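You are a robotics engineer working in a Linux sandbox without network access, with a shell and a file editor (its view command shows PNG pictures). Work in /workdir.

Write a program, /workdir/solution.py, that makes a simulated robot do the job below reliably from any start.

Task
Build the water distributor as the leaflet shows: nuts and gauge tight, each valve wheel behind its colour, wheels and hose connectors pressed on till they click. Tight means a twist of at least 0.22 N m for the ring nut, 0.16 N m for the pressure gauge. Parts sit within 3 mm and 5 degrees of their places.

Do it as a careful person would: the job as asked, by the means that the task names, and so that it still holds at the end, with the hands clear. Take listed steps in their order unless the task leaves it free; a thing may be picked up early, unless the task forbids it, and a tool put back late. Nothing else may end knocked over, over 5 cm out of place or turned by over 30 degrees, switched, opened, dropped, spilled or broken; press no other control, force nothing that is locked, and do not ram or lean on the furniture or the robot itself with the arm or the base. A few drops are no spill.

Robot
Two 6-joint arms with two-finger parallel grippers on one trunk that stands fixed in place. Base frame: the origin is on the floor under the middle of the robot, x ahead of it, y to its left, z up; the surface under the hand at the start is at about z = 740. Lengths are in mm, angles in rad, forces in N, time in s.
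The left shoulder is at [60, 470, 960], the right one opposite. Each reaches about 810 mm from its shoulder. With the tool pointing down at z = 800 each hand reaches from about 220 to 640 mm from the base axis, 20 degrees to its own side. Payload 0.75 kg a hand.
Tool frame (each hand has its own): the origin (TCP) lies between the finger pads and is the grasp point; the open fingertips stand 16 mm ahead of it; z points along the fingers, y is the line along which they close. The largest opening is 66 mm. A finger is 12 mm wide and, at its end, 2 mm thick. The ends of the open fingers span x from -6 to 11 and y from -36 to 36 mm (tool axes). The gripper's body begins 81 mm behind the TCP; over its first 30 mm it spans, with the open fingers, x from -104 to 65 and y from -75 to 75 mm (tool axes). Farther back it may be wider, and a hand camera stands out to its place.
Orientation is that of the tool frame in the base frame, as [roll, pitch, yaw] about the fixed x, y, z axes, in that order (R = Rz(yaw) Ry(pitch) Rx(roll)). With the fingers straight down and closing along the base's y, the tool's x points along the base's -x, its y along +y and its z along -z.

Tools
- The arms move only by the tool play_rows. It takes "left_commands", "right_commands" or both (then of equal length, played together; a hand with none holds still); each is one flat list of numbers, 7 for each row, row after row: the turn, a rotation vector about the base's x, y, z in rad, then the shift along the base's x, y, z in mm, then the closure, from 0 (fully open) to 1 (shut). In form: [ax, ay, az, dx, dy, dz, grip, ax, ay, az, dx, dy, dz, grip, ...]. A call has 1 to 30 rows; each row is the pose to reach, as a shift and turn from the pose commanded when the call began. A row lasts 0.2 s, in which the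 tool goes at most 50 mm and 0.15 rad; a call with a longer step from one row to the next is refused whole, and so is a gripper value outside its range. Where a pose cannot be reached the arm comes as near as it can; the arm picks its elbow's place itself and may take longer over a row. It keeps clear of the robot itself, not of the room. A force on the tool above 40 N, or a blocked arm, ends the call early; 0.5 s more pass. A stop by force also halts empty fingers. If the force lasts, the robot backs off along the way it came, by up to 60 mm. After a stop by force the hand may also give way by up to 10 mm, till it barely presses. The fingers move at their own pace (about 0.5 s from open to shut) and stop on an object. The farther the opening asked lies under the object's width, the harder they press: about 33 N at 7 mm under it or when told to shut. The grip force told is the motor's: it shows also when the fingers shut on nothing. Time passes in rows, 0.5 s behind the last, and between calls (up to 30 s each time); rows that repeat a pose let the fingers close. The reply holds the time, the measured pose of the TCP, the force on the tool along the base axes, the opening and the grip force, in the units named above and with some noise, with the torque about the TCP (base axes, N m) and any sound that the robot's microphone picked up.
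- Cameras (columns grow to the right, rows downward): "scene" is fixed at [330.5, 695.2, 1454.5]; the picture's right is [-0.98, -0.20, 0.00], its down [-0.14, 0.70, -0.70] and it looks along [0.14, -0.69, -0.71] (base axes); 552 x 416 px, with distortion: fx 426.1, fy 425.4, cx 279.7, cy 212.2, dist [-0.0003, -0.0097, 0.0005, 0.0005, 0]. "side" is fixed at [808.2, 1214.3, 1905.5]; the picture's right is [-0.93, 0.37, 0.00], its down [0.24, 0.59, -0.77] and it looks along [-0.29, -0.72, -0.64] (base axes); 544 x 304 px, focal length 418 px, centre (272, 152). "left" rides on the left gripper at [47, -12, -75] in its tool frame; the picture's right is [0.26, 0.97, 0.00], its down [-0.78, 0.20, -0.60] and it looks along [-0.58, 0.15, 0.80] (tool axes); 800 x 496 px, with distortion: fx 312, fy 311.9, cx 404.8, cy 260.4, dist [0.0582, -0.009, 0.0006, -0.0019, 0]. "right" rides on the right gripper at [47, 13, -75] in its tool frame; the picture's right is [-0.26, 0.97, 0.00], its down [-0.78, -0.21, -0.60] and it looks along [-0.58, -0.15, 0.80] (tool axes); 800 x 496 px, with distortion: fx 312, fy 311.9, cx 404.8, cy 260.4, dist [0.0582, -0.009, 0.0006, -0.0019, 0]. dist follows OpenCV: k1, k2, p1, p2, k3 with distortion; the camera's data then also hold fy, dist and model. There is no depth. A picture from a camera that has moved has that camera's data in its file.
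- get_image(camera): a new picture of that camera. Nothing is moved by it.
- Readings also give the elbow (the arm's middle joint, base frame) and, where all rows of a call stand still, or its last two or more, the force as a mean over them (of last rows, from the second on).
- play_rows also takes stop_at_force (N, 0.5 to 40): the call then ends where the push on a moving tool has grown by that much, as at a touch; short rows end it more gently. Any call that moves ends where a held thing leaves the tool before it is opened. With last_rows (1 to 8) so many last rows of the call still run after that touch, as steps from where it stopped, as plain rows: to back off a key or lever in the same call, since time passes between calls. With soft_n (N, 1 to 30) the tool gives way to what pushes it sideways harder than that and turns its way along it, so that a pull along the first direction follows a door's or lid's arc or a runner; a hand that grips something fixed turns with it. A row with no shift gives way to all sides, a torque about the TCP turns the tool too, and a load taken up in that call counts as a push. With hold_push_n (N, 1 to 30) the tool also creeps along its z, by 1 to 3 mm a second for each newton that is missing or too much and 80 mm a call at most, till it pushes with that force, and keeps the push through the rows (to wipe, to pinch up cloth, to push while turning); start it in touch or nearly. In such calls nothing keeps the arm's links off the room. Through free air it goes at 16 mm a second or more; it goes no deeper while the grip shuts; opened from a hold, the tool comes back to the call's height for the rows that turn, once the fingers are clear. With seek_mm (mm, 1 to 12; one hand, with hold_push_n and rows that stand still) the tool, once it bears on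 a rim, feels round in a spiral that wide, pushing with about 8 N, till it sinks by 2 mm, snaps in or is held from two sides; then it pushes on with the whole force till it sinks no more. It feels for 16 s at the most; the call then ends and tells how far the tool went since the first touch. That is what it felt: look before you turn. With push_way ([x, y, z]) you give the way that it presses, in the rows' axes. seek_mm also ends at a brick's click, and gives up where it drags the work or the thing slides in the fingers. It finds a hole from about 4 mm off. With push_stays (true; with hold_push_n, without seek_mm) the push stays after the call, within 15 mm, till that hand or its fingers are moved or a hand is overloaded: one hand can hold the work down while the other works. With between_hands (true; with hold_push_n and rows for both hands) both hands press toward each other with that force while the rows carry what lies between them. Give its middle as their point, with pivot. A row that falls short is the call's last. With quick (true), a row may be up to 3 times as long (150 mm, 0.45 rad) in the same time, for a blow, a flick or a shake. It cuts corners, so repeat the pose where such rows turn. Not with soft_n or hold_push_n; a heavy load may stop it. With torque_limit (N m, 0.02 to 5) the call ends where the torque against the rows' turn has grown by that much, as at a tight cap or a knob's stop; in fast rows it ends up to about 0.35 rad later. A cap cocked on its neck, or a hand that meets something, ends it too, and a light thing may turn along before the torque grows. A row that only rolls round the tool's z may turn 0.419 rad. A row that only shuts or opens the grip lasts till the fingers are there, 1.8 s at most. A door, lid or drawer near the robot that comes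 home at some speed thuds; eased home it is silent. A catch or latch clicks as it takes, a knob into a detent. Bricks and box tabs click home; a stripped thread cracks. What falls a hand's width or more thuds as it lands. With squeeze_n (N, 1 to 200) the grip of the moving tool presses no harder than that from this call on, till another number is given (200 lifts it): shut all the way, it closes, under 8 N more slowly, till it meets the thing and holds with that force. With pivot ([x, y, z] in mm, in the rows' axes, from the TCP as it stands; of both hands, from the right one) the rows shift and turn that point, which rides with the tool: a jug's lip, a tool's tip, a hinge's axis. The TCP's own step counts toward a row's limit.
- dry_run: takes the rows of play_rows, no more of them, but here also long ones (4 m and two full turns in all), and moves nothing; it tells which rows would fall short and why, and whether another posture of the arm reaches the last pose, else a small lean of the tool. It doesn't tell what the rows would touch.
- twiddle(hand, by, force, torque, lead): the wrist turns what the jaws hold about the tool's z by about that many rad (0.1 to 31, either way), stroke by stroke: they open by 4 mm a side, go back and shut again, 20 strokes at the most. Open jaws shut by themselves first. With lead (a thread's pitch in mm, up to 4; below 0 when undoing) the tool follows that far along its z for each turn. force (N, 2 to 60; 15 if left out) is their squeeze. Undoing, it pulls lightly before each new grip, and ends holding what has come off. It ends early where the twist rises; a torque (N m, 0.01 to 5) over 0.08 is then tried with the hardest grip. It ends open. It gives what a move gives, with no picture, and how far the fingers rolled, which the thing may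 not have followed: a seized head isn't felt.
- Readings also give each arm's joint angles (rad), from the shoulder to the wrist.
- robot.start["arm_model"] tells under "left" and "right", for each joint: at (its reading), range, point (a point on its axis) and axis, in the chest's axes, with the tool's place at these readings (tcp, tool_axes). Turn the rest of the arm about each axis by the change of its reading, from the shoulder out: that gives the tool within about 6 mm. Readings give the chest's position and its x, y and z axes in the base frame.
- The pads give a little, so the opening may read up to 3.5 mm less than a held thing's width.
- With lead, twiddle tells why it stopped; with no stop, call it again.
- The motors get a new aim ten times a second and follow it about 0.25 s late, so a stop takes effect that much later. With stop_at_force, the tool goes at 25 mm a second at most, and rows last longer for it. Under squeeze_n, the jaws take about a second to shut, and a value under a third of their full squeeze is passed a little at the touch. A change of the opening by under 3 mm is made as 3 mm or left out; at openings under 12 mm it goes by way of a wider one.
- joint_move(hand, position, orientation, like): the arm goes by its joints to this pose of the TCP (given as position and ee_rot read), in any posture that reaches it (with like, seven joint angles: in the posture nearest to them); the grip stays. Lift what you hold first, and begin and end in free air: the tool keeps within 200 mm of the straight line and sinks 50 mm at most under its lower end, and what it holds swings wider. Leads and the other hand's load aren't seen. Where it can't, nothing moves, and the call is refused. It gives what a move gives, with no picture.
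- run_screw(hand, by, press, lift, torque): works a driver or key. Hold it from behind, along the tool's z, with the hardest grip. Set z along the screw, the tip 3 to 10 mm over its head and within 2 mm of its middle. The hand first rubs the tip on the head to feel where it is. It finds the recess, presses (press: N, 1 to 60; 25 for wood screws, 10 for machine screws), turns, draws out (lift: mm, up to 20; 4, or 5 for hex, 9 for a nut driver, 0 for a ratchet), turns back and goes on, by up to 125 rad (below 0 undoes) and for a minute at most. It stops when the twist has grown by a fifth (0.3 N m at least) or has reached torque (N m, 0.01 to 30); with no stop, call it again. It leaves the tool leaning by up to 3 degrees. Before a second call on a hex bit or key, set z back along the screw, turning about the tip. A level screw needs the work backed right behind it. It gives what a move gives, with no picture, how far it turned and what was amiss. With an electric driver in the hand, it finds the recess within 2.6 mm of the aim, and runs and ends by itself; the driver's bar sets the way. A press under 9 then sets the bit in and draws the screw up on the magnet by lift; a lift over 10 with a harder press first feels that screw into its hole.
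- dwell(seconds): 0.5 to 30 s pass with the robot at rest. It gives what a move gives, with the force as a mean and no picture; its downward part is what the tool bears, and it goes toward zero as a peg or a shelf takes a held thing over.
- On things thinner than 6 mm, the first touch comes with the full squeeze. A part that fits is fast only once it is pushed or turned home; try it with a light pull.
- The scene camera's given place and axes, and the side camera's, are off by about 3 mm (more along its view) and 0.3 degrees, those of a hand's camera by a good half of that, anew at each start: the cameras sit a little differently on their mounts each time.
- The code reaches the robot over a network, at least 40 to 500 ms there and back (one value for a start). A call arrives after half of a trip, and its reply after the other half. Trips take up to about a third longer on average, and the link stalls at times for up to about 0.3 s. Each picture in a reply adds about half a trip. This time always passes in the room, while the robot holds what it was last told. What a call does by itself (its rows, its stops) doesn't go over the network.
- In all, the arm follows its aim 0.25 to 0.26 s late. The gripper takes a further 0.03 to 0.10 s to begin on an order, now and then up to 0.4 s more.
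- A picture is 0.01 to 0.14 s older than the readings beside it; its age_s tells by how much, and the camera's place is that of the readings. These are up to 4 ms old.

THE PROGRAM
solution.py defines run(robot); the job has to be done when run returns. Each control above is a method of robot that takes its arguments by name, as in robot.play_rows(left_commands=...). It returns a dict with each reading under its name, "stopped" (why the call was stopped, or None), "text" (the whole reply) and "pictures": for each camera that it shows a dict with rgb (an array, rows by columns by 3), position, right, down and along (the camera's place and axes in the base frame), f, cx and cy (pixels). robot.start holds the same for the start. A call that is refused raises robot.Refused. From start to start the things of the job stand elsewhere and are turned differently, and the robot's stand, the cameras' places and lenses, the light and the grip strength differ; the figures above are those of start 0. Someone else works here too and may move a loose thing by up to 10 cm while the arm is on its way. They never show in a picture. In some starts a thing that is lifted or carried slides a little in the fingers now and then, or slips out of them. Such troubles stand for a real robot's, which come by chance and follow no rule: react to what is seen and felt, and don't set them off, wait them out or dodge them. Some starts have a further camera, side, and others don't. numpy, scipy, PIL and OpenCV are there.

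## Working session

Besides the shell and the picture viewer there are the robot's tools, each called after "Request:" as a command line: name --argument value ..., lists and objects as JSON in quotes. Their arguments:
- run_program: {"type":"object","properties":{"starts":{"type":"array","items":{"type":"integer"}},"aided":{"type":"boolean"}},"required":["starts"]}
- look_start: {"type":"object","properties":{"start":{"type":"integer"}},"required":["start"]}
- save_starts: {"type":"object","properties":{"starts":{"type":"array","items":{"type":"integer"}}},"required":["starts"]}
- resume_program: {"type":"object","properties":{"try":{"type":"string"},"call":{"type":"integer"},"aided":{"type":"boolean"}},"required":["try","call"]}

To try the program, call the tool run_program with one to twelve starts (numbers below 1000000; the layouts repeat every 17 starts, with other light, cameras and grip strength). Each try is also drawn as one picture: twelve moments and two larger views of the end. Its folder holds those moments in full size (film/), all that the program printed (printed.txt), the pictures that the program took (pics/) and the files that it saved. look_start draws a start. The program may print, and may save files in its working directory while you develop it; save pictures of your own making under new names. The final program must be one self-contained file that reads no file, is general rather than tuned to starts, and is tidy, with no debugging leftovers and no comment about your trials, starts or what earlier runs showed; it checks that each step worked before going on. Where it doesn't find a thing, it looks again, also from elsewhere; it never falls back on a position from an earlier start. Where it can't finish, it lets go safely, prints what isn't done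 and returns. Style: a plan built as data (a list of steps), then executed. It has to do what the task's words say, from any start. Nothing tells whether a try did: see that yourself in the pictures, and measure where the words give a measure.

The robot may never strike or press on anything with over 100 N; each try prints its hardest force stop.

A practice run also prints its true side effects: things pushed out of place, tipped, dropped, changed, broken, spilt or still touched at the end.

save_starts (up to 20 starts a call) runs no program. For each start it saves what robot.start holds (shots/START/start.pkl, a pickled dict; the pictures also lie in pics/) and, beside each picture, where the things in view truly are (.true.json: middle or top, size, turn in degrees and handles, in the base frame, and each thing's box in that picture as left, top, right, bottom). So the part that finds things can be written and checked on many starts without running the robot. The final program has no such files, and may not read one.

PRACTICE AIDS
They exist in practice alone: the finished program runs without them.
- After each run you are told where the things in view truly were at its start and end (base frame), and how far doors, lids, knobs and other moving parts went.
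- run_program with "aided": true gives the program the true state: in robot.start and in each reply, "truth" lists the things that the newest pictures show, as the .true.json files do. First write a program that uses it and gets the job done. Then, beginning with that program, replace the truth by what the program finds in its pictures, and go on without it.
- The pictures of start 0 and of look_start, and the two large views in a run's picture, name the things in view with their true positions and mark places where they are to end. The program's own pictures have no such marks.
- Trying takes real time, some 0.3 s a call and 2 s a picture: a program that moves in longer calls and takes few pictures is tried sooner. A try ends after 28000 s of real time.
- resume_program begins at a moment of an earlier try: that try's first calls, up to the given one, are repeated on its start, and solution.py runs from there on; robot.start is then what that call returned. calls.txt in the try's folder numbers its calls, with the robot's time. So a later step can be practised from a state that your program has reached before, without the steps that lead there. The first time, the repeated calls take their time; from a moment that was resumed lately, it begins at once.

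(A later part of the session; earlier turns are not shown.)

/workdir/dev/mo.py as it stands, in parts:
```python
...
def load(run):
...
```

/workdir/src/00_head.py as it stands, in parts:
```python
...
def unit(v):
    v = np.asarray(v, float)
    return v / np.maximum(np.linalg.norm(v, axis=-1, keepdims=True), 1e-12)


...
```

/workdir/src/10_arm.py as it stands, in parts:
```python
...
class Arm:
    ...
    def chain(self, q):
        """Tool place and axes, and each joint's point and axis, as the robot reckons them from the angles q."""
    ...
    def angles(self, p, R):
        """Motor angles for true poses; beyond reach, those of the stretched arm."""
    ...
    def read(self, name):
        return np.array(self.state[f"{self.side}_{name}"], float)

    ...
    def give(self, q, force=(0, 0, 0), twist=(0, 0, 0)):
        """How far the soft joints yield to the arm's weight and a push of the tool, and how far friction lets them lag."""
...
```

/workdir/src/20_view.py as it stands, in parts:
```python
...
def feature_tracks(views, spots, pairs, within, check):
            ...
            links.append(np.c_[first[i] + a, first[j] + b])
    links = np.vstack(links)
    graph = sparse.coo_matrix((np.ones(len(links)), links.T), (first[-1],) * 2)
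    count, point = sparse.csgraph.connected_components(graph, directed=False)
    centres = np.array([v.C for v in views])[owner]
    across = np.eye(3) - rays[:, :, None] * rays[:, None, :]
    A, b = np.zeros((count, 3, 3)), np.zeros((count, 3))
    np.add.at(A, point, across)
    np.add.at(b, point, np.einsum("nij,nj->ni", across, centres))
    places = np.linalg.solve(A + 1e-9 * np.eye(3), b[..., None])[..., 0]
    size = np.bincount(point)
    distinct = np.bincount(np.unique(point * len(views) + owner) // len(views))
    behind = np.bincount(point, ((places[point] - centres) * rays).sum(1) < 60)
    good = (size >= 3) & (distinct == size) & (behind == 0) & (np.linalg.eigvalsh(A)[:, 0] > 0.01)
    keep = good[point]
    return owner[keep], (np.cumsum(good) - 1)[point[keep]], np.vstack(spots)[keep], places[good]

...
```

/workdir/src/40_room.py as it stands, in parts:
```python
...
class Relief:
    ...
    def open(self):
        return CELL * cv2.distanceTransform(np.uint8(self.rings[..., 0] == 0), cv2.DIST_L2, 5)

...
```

```bash
cd /workdir; cat > dev/mo2.py <<'E'
from mo import *
for s in (4,0,8,1):
    arms,L=load('042_start%d'%s)
    for side,a in arms.items():
        E=[e for e in L if e['side']==side and e['tag']!='trouble']
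        D=np.degrees([e['c']-e['q']-a.give(e['q'])[0] for e in E]); SL=np.degrees([a.give(e['q'])[1] for e in E]); mv=np.degrees([e['q']-e['q0'] for e in E])
        ok=np.array([e['tag'] in('down','rise') and e['spare']>50 for e in E])
        o=[]
        for j in range(6):
            m=ok&(np.abs(mv[:,j])>4*SL[:,j]) if j not in(0,5) else np.array([e['tag'] in('travel',) for e in E])&(np.abs(mv[:,j])>8)
            A=np.c_[np.ones(m.sum()),np.sign(mv[m,j])*SL[m,j]]; x=np.linalg.lstsq(A,D[m,j],rcond=None)[0]
            o.append('j%d n%d b%.2f g%.2f sd%.2f'%(j,m.sum(),*x,np.std(D[m,j]-A@x)))
        print(s,side[0],' | '.join(o))
        B=np.degrees([e['aim']-e['c'] for e in E]); print('    belief-true aim rms',np.sqrt((B**2).mean(0)),'max',np.abs(B).max(0),' D first/last',D[:60].mean(0),D[-60:].mean(0))
E
cd dev; python mo2.py
```

```text
4 l j0 n28 b0.03 g1.03 sd0.12 | j1 n39 b-0.10 g0.98 sd0.17 | j2 n45 b-0.02 g1.37 sd0.24 | j3 n34 b0.01 g0.82 sd0.30 | j4 n45 b-0.02 g1.97 sd0.24 | j5 n35 b0.03 g1.76 sd0.20
    belief-true aim rms [0.13 0.22 0.46 0.44 0.38 0.43] max [0.59 1.92 4.48 3.17 2.67 3.07]  D first/last [ 0.12 -0.18  0.08 -0.18 -0.08  0.23] [-0.05 -0.17 -0.06  0.24  0.12 -0.12]
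4 r j0 n19 b-0.12 g1.16 sd0.13 | j1 n36 b-0.19 g1.06 sd0.17 | j2 n42 b-0.10 g1.53 sd0.21 | j3 n29 b0.11 g1.51 sd0.23 | j4 n43 b0.17 g1.20 sd0.26 | j5 n33 b-0.05 g1.37 sd0.21
    belief-true aim rms [0.14 0.26 0.45 0.29 0.38 0.31] max [0.49 0.85 2.13 1.73 1.46 1.69]  D first/last [ 0.   -0.19 -0.09 -0.08  0.17  0.08] [-0.03 -0.19 -0.05  0.01  0.18 -0.03]
0 l j0 n25 b-0.08 g1.37 sd0.16 | j1 n40 b-0.23 g0.98 sd0.18 | j2 n47 b-0.08 g1.60 sd0.28 | j3 n30 b0.07 g0.07 sd0.29 | j4 n47 b0.06 g1.96 sd0.33 | j5 n34 b-0.14 g1.97 sd0.29
    belief-true aim rms [0.16 0.27 0.47 0.38 0.39 0.41] max [0.46 0.8  2.17 2.07 1.72 2.11]  D first/last [ 0.03 -0.24  0.09  0.    0.08  0.  ] [-0.07 -0.09 -0.11  0.03  0.08 -0.09]
0 r j0 n25 b-0.10 g1.41 sd0.14 | j1 n45 b-0.05 g1.07 sd0.15 | j2 n54 b-0.21 g1.30 sd0.21 | j3 n39 b0.14 g0.67 sd0.27 | j4 n54 b0.19 g0.75 sd0.23 | j5 n35 b-0.11 g1.72 sd0.26
    belief-true aim rms [0.16 0.18 0.39 0.3  0.34 0.37] max [0.51 1.29 2.94 1.13 2.08 1.2 ]  D first/last [-0.03  0.01 -0.24  0.04  0.25 -0.13] [-0.18  0.12 -0.23  0.18  0.12 -0.32]
8 l j0 n20 b-0.05 g1.35 sd0.15 | j1 n38 b-0.09 g1.05 sd0.14 | j2 n47 b-0.19 g1.58 sd0.21 | j3 n40 b-0.01 g-0.04 sd0.37 | j4 n47 b0.17 g1.71 sd0.23 | j5 n30 b-0.02 g2.88 sd0.31
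    belief-true aim rms [0.13 0.19 0.42 0.34 0.35 0.41] max [0.57 0.67 1.54 1.57 1.17 1.92]  D first/last [-0.05 -0.06 -0.05  0.03  0.17 -0.03] [ 0.06 -0.06 -0.21 -0.08  0.15  0.1 ]
8 r j0 n27 b-0.02 g1.61 sd0.13 | j1 n45 b-0.21 g1.04 sd0.19 | j2 n48 b0.00 g1.57 sd0.25 | j3 n35 b0.10 g1.38 sd0.22 | j4 n48 b0.13 g0.82 sd0.31 | j5 n35 b0.03 g0.97 sd0.22
    belief-true aim rms [0.14 0.28 0.49 0.34 0.41 0.36] max [0.46 0.96 1.81 2.24 1.82 2.25]  D first/last [-0.05 -0.09 -0.04  0.04  0.16  0.02] [ 0.01 -0.14  0.01  0.08  0.11  0.01]
1 l j0 n22 b0.00 g1.14 sd0.10 | j1 n39 b-0.18 g0.99 sd0.11 | j2 n49 b-0.07 g1.40 sd0.16 | j3 n25 b-0.17 g-0.24 sd0.37 | j4 n49 b0.06 g0.80 sd0.20 | j5 n32 b0.03 g1.78 sd0.28
    belief-true aim rms [0.13 0.25 0.44 0.39 0.35 0.41] max [0.48 0.98 2.11 1.63 1.34 2.22]  D first/last [ 0.05 -0.06 -0.08 -0.28  0.12  0.32] [-0.06 -0.27 -0.13  0.11  0.19  0.  ]
1 r j0 n22 b-0.02 g1.18 sd0.14 | j1 n40 b-0.17 g0.97 sd0.15 | j2 n47 b0.00 g1.74 sd0.22 | j3 n34 b0.10 g1.07 sd0.17 | j4 n47 b0.11 g2.35 sd0.27 | j5 n31 b-0.05 g1.75 sd0.23
    belief-true aim rms [0.12 0.27 0.43 0.27 0.32 0.31] max [0.35 0.78 1.46 1.03 1.41 1.2 ]  D first/last [-0.01 -0.03  0.07  0.1   0.11 -0.14] [ 0.   -0.29  0.21  0.01 -0.06 -0.04]
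```

```bash
cd /workdir; cat > dev/mo3.py <<'E'
from mo import *
R_=[]
for s in (4,0,8,1):
    arms,L=load('042_start%d'%s)
    for i,e in enumerate(L):
        if e['tag']=='trouble': continue
        a=e['arm']; p,R,pts,ax=a.chain(e['q']); tau=np.cross(ax,p-pts)@e['F']/1000+ax@e['T']
        e['tau']=tau; e['D']=e['c']-e['q']; e['bend'],e['slack']=a.give(e['q']); e['s']=s; R_.append(e)
# how well does the torque reading tell aim - q ?
E=[e for e in R_ if e['spare']>50 and e['tag']!='travel']
D=np.degrees([e['D'] for e in E]); B=np.degrees([e['bend'] for e in E]); T=np.array([e['tau'] for e in E])
res=np.zeros_like(D)
for j in range(6):
    A=np.c_[np.ones(len(E)),B[:,j],T[:,j]]; x=np.linalg.lstsq(A,D[:,j],rcond=None)[0]; res[:,j]=D[:,j]-A@x
    print(j,'const %.2f bend %.2f K %.0f'%(x[0],x[1],-57.3/x[2]),'sd D %.2f res %.2f'%(np.std(D[:,j]-B[:,j]),res[:,j].std()),'tau pct',np.percentile(T[:,j],[2,25,50,75,98]),'autocorr',[round(np.corrcoef(res[:-k,j],res[k:,j])[0,1],2) for k in(1,2,3,5,10,20)])
print(np.corrcoef(res.T))
C=[]
for e,r in zip(E,res):
    a=e['arm']; p,R,pts,ax=a.chain(e['q']); C.append(np.r_[np.cross(ax,p-pts).T@rad(r),ax.T@r])
C=np.array(C); print('cart sd',C.std(0))
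tags=np.array([e['tag'] for e in E])
for t in 'fingers down settle0 settle1 settle2 turn unload open back settle rise'.split():
    i=np.flatnonzero(tags==t); i=i[i>0]; print(t,res[i].std(0),'corr prev',[round(np.corrcoef(res[i,j],res[i-1,j])[0,1],2) for j in range(6)])
E
cd dev; python mo3.py
```

```text
0 const -0.02 bend 0.00 K 270 sd D 0.24 res 0.23 tau pct [-0.78 -0.22  0.01  0.24  0.79] autocorr [np.float64(0.35), np.float64(0.11), np.float64(0.01), np.float64(0.05), np.float64(0.0), np.float64(0.04)]
1 const -0.47 bend 0.66 K 185 sd D 0.56 res 0.51 tau pct [-1.23 -0.21  0.2   0.6   1.73] autocorr [np.float64(0.17), np.float64(-0.0), np.float64(-0.0), np.float64(-0.05), np.float64(0.02), np.float64(0.04)]
2 const 0.01 bend 1.12 K 233 sd D 0.44 res 0.29 tau pct [-2.38 -1.14 -0.2   1.04  2.46] autocorr [np.float64(0.28), np.float64(0.12), np.float64(0.1), np.float64(0.08), np.float64(0.09), np.float64(0.0)]
3 const 0.04 bend 0.47 K 2608 sd D 0.30 res 0.29 tau pct [-0.33 -0.11 -0.01  0.1   0.33] autocorr [np.float64(0.44), np.float64(0.21), np.float64(0.08), np.float64(0.04), np.float64(0.04), np.float64(0.0)]
4 const 0.13 bend 0.51 K -2281 sd D 0.28 res 0.27 tau pct [-1.86 -0.68 -0.13  0.35  1.69] autocorr [np.float64(0.43), np.float64(0.25), np.float64(0.15), np.float64(0.12), np.float64(0.12), np.float64(-0.01)]
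5 const -0.03 bend 0.00 K 17 sd D 0.39 res 0.35 tau pct [-0.1  -0.04  0.    0.04  0.1 ] autocorr [np.float64(0.43), np.float64(0.23), np.float64(0.12), np.float64(0.15), np.float64(0.08), np.float64(0.06)]
[[ 1.    0.02  0.06 -0.36 -0.06  0.34]
 [ 0.02  1.   -0.01  0.04  0.18 -0.03]
 [ 0.06 -0.01  1.   -0.07 -0.72  0.06]
 [-0.36  0.04 -0.07  1.    0.1  -0.78]
 [-0.06  0.18 -0.72  0.1   1.   -0.07]
 [ 0.34 -0.03  0.06 -0.78 -0.07  1.  ]]
cart sd [1.58 1.51 4.33 0.39 0.47 0.28]
fingers [0.31 0.64 0.36 0.26 0.26 0.36] corr prev [np.float64(0.16), np.float64(-0.09), np.float64(0.1), np.float64(0.01), np.float64(0.1), np.float64(0.18)]
down [0.21 0.18 0.24 0.28 0.27 0.33] corr prev [np.float64(0.54), np.float64(0.13), np.float64(0.19), np.float64(0.41), np.float64(0.49), np.float64(0.31)]
settle0 [0.21 0.56 0.26 0.28 0.26 0.34] corr prev [np.float64(0.25), np.float64(0.45), np.float64(0.31), np.float64(0.74), np.float64(0.6), np.float64(0.68)]
settle1 [0.21 0.46 0.24 0.27 0.24 0.31] corr prev [np.float64(0.75), np.float64(0.49), np.float64(0.56), np.float64(0.67), np.float64(0.6), np.float64(0.64)]
settle2 [0.19 0.39 0.24 0.27 0.24 0.28] corr prev [np.float64(0.69), np.float64(0.55), np.float64(0.39), np.float64(0.62), np.float64(0.61), np.float64(0.58)]
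turn [0.3  0.69 0.28 0.3  0.31 0.38] corr prev [np.float64(0.04), np.float64(0.28), np.float64(0.12), np.float64(-0.02), np.float64(0.08), np.float64(0.07)]
unload [0.16 0.28 0.29 0.37 0.3  0.42] corr prev [np.float64(0.01), np.float64(-0.18), np.float64(0.47), np.float64(0.51), np.float64(0.5), np.float64(0.52)]
open [0.15 0.27 0.27 0.31 0.28 0.37] corr prev [np.float64(0.87), np.float64(0.88), np.float64(0.6), np.float64(0.7), np.float64(0.7), np.float64(0.71)]
back [0.31 0.72 0.24 0.28 0.26 0.36] corr prev [np.float64(0.17), np.float64(0.28), np.float64(0.17), np.float64(0.13), np.float64(0.15), np.float64(0.03)]
settle [0.27 0.59 0.26 0.28 0.25 0.32] corr prev [np.float64(0.44), np.float64(0.18), np.float64(0.31), np.float64(0.56), np.float64(0.51), np.float64(0.57)]
rise [0.13 0.21 0.25 0.25 0.25 0.32] corr prev [np.float64(0.62), np.float64(0.02), np.float64(0.31), np.float64(0.42), np.float64(0.46), np.float64(0.41)]
```

```bash
cd /workdir; cat > dev/mo4.py <<'E'
from mo import *
from scipy.optimize import least_squares
E=[]
for s in (4,0,8,1):
    arms,L=load('042_start%d'%s)
    for e in L:
        if e['tag']=='trouble': continue
        a=e['arm']; p,R,pts,ax=a.chain(e['q']); out=unit((p-a.shoulder)*[1,1,0]); F=np.array([out,np.cross(Z,out),Z])
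        e['J']=F@np.cross(ax,p+10*R[:,2]-pts).T; c=np.array([a.angles(*x) for x in e['cmds']][-12:]); e['cs']=np.r_[np.repeat(c[:1],12-len(c),0),c]
        e['bs']=np.array([a.give(x)[0] for x in e['cs']]); e['r']=np.hypot(*(pts[3]-a.shoulder)[:2]); e['k']=(4,0,8,1).index(s)*2+(e['side']=='right'); E.append(e)
cs=np.array([e['cs'] for e in E]); bs=np.array([e['bs'] for e in E]); q0=np.array([e['q0'] for e in E]); q=np.array([e['q'] for e in E]); J=np.array([e['J'] for e in E]); r=np.array([e['r'] for e in E]); K=np.array([e['k'] for e in E])
tags=np.array([e['tag'] for e in E]); sp=np.array([e['spare'] for e in E])
def pred(x):
    b0,b1,s0,s1=x[:24].reshape(4,6); qq=q0.copy()
    for i in range(12):
        sl=rad(s0)+s1*np.abs(bs[:,i]); a=cs[:,i]-rad(b0)-b1*bs[:,i]; qq=np.clip(qq,a-sl,a+sl)
    return qq
m=(sp>50)&np.isin(tags,['down','rise','back','turn','travel'])
x0=np.r_[np.zeros(6),np.ones(6),.3,.3,.4,.1,.1,.3,0,.2,0,0,0,0]
x=least_squares(lambda x:np.r_[np.degrees(pred(x)-q)[m].ravel(),(x-x0)*.3],x0,loss='soft_l1',f_scale=.3).x; print(x.reshape(4,6).round(2))
res=pred(x)-q; C=np.einsum('nij,nj->ni',J,res)
for t in 'travel fingers down settle0 settle1 turn unload open back settle rise'.split():
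    print('%-8s'%t,np.degrees(res[(tags==t)&(sp>50)]).std(0),*[np.sqrt((C[(tags==t)&(sp>lo)&(sp<=hi)]**2).mean(0)).round(1) for lo,hi in((0,35),(35,70),(70,999))])
for k in range(8): print(k,np.degrees(res[m&(K==k)]).mean(0))
print('bend range',np.degrees(np.percentile(bs[:,-1],[5,50,95],axis=0)))
# dependence on last step direction
i=np.flatnonzero(m); step=np.array([np.r_[E[k]['cmds'][-1][0]-E[k]['cmds'][-3][0]] for k in i if len(E[k]['cmds'])>2])
for a_,b_ in(('down','settle0'),('settle0','settle1'),('turn','unload'),('unload','open'),('back','settle'),('settle','rise'),('down','turn'),('down','back')):
    ia=np.flatnonzero((tags==a_)&(sp>50)); d=list(tags[ia[0]:]).index(b_); ia=ia[tags[np.minimum(ia+d,len(tags)-1)]==b_]
    print(a_,b_,[float(round(np.corrcoef(res[ia,j],res[ia+d,j])[0,1],2)) for j in range(6)])
E
cd dev; python mo4.py
```

```text
[[-0.03 -0.36  0.01  0.03  0.15 -0.03]
 [ 1.    0.81  1.21  0.51  0.46  1.  ]
 [ 0.3   0.12  0.38  0.09  0.08  0.31]
 [-0.    0.49  0.23  0.07  0.16  0.  ]]
travel   [0.14 0.16 0.24 0.22 0.24 0.29] [0.9 0.9 1. ] [0.6 0.7 0.7] [0.8 0.7 0.7]
fingers  [0.1  0.1  0.16 0.21 0.22 0.23] [0.9 0.7 1.3] [0.8 0.4 0.6] [0.6 0.6 0.5]
down     [0.09 0.16 0.24 0.27 0.27 0.35] [0.8 1.  1.3] [0.7 0.7 1. ] [0.7 0.6 0.7]
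settle0  [0.06 0.11 0.19 0.23 0.23 0.24] [1.  0.6 1.9] [0.8 0.5 1. ] [0.8 0.6 0.8]
settle1  [0.07 0.09 0.1  0.23 0.21 0.21] [1.  0.6 1.7] [0.9 0.5 1.2] [0.8 0.5 0.6]
turn     [0.13 0.16 0.26 0.29 0.3  0.34] [0.5 0.7 0.7] [0.6 0.6 0.8] [0.6 0.7 0.6]
unload   [0.04 0.03 0.14 0.32 0.26 0.31] [0.9 0.5 1.9] [0.9 0.5 1.4] [0.7 0.6 0.6]
open     [0.03 0.02 0.09 0.27 0.23 0.27] [0.8 0.5 1.9] [0.6 0.4 0.9] [0.8 0.5 0.5]
back     [0.12 0.14 0.21 0.25 0.24 0.31] [0.7 0.6 0.8] [0.8 0.7 0.7] [0.7 0.7 0.6]
settle   [0.1  0.1  0.17 0.24 0.23 0.25] [1.1 0.6 1.5] [0.8 0.6 1. ] [0.7 0.6 0.7]
rise     [0.03 0.17 0.24 0.23 0.25 0.27] [0.8 0.6 1.5] [0.6 0.7 0.8] [0.7 0.6 0.8]
0 [ 0.05  0.05  0.04 -0.04 -0.09  0.06]
1 [-0.04 -0.02 -0.    0.04  0.06  0.  ]
2 [-0.03 -0.05 -0.04  0.03  0.02 -0.09]
3 [-0.04  0.07 -0.06  0.02  0.02 -0.12]
4 [-0.    0.05 -0.09 -0.01  0.04  0.01]
5 [ 0.03 -0.03  0.07  0.02 -0.02  0.05]
6 [ 0.04 -0.02 -0.02 -0.09 -0.01  0.12]
7 [ 0.   -0.05  0.12  0.02 -0.05 -0.04]
bend range [[ 0.   -1.49 -0.49 -0.35 -0.2  -0.  ]
 [ 0.   -1.21 -0.43 -0.    0.01  0.  ]
 [ 0.   -0.62 -0.34  0.3   0.26  0.  ]]
down settle0 [0.43, 0.48, 0.33, 0.67, 0.42, 0.53]
settle0 settle1 [0.56, 0.53, 0.36, 0.5, 0.45, 0.22]
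turn unload [0.07, -0.12, 0.29, 0.52, 0.51, 0.33]
unload open [0.2, -0.15, 0.32, 0.57, 0.48, 0.49]
back settle [0.46, 0.41, 0.27, 0.48, 0.37, 0.27]
settle rise [-0.06, 0.33, 0.25, 0.4, 0.43, 0.26]
down turn [0.15, 0.23, 0.25, 0.02, 0.11, 0.18]
down back [0.28, 0.42, 0.39, 0.54, 0.51, 0.49]
```

```bash
cd /workdir; cat runs/*/out.txt | grep -o -E '(stopped in|hand out of reach|heard).*' | sed -E 's/[0-9.]+/N/g' | cut -c1-260 | sort | uniq -c | sort -rn | head -30; grep -n 'hang\|follow' src/*.py | grep -v '^src/10' | cut -c1-140
cat > dev/mo5.py <<'E'
exec(open('mo4.py').read().split('def pred')[0])
def feats(a,q):
    p,R,pts,ax=a.chain(q); g=lambda v:np.cross(ax,v)@Z/1000
    return np.array([g(pts[2]-pts)*[1,1,0,0,0,0],g(pts[3]-pts)*[1,1,1,0,0,0],g(p-pts),g(100*R[:,0])])
Fe=np.array([[feats(e['arm'],x) for x in e['cs']] for e in E])
m=(sp>50)&np.isin(tags,['down','rise','back','turn','travel'])
def pred(x):
    w=x[:4]; b0,s0,s1=x[4:22].reshape(3,6); qq=q0.copy()
    for i in range(12):
        b=np.einsum('k,nkj->nj',w,Fe[:,i])/STIFFNESS; sl=rad(s0)+s1*np.abs(b); a=cs[:,i]-rad(b0)-b; qq=np.clip(qq,a-sl,a+sl)
    return qq
x0=np.r_[5,4,3.5,0,np.zeros(6),.3,.3,.4,.1,.1,.3,0,.2,0,0,0,0]
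for wb in (.3,300):
    x=least_squares(lambda x:np.r_[np.degrees(pred(x)-q)[m].ravel(),.3*np.einsum('nij,nj->ni',J,pred(x)-q)[m].ravel(),(x-x0)*np.r_[[.05]*4,[wb]*6,[.3]*12]],x0,loss='soft_l1',f_scale=.3).x; print(x[:4],x[4:].reshape(3,6).round(2))
    res=pred(x)-q; C=np.einsum('nij,nj->ni',J,res)
    for t in 'travel down back'.split():
        print('%-8s'%t,np.degrees(res[(tags==t)&(sp>50)]).std(0),*[np.sqrt((C[(tags==t)&(sp>lo)&(sp<=hi)]**2).mean(0)).round(2) for lo,hi in((0,35),(35,70),(70,999))])
E
cd dev; python mo5.py
```

```text
     40 heard: snap
      5 hand out of reach, approached as far as the arm can: row N (row N: the arm would meet the robot's body; short by N mm and N rad)
      4 stopped in row N (left hand): the torque grew by the amount asked; the commanded pose is now the measured one
      3 stopped in row N (left hand): the held thing left the tool; the commanded pose is now the measured one)
      2 stopped in row N (right hand): the torque grew by the amount asked; the commanded pose is now the measured one
      2 stopped in row N (left hand): the held thing left the tool; the commanded pose is now the measured one
      1 stopped in row N (left hand): the force on the tool passed its limit at N N (the readings are from after the stop); the commanded pose is now the measured one
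      1 heard: thud
      1 hand out of reach, approached as far as the arm can: row N (row N: the arm can't take that pose from this posture; short by N mm and N rad)
src/30_fit.py:68:    change = np.linalg.norm(colours[:, :, 0] - colours[:, :, 1], axis=-1)
src/30_fit.py:69:    sharp = np.maximum(change[..., 0] - change[..., 1], 0)
src/50_bench.py:57:        arm.hang()
src/50_bench.py:58:        reply = arm.follow(way, rest=2)
src/60_hands.py:81:        arm.follow([(p + share * height * Z, R) for share in (1, 0.9, 0.7, 0.45, 0.25, 0.12, 0.05, 0.02, 0)])
src/60_hands.py:92:        arm.hang()
src/60_hands.py:93:        arm.follow([(p + share * height * Z, R) for share in (0.05, 0.15, 0.35, 0.6, 0.85, 1)])
src/60_hands.py:107:        arm.hang()
src/65_drag.py:78:            raise Trouble("the distributor did not follow the hands")
src/70_build.py:38:        """If the held part has got under a level, lower it with a light push while it follows. Returns where its foot is
src/70_build.py:191:                arm.follow([self.orbit(step, start(way), a) for a in [*np.arange(went - 3, 4, -7), 3, 1, 0]])
[ 2.41  5.58  2.01 -0.61] [[-0.03 -0.26 -0.07  0.03  0.15 -0.03]
 [ 0.29  0.09  0.38  0.08  0.07  0.31]
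 [ 0.    0.57  0.21  0.1   0.24  0.68]]
travel   [0.14 0.16 0.24 0.21 0.23 0.3 ] [0.88 0.88 1.02] [0.64 0.68 0.71] [0.74 0.71 0.65]
down     [0.09 0.16 0.24 0.26 0.26 0.35] [0.81 1.03 1.25] [0.75 0.62 0.99] [0.67 0.61 0.68]
back     [0.12 0.14 0.22 0.24 0.23 0.31] [0.64 0.55 0.76] [0.78 0.73 0.69] [0.7  0.68 0.56]
[ 3.57  6.77  2.25 -0.55] [[-0.   -0.    0.    0.    0.09 -0.  ]
 [ 0.29  0.19  0.33  0.08  0.06  0.31]
 [ 0.    0.4   0.26  0.11  0.33  0.61]]
travel   [0.14 0.16 0.24 0.21 0.23 0.3 ] [0.85 0.92 1.22] [0.72 0.66 0.79] [0.75 0.71 0.7 ]
down     [0.1  0.16 0.24 0.27 0.26 0.35] [0.61 0.99 1.14] [0.66 0.62 0.91] [0.69 0.62 0.81]
back     [0.12 0.16 0.21 0.25 0.23 0.31] [0.88 0.58 1.03] [0.85 0.71 0.84] [0.73 0.69 0.69]
```

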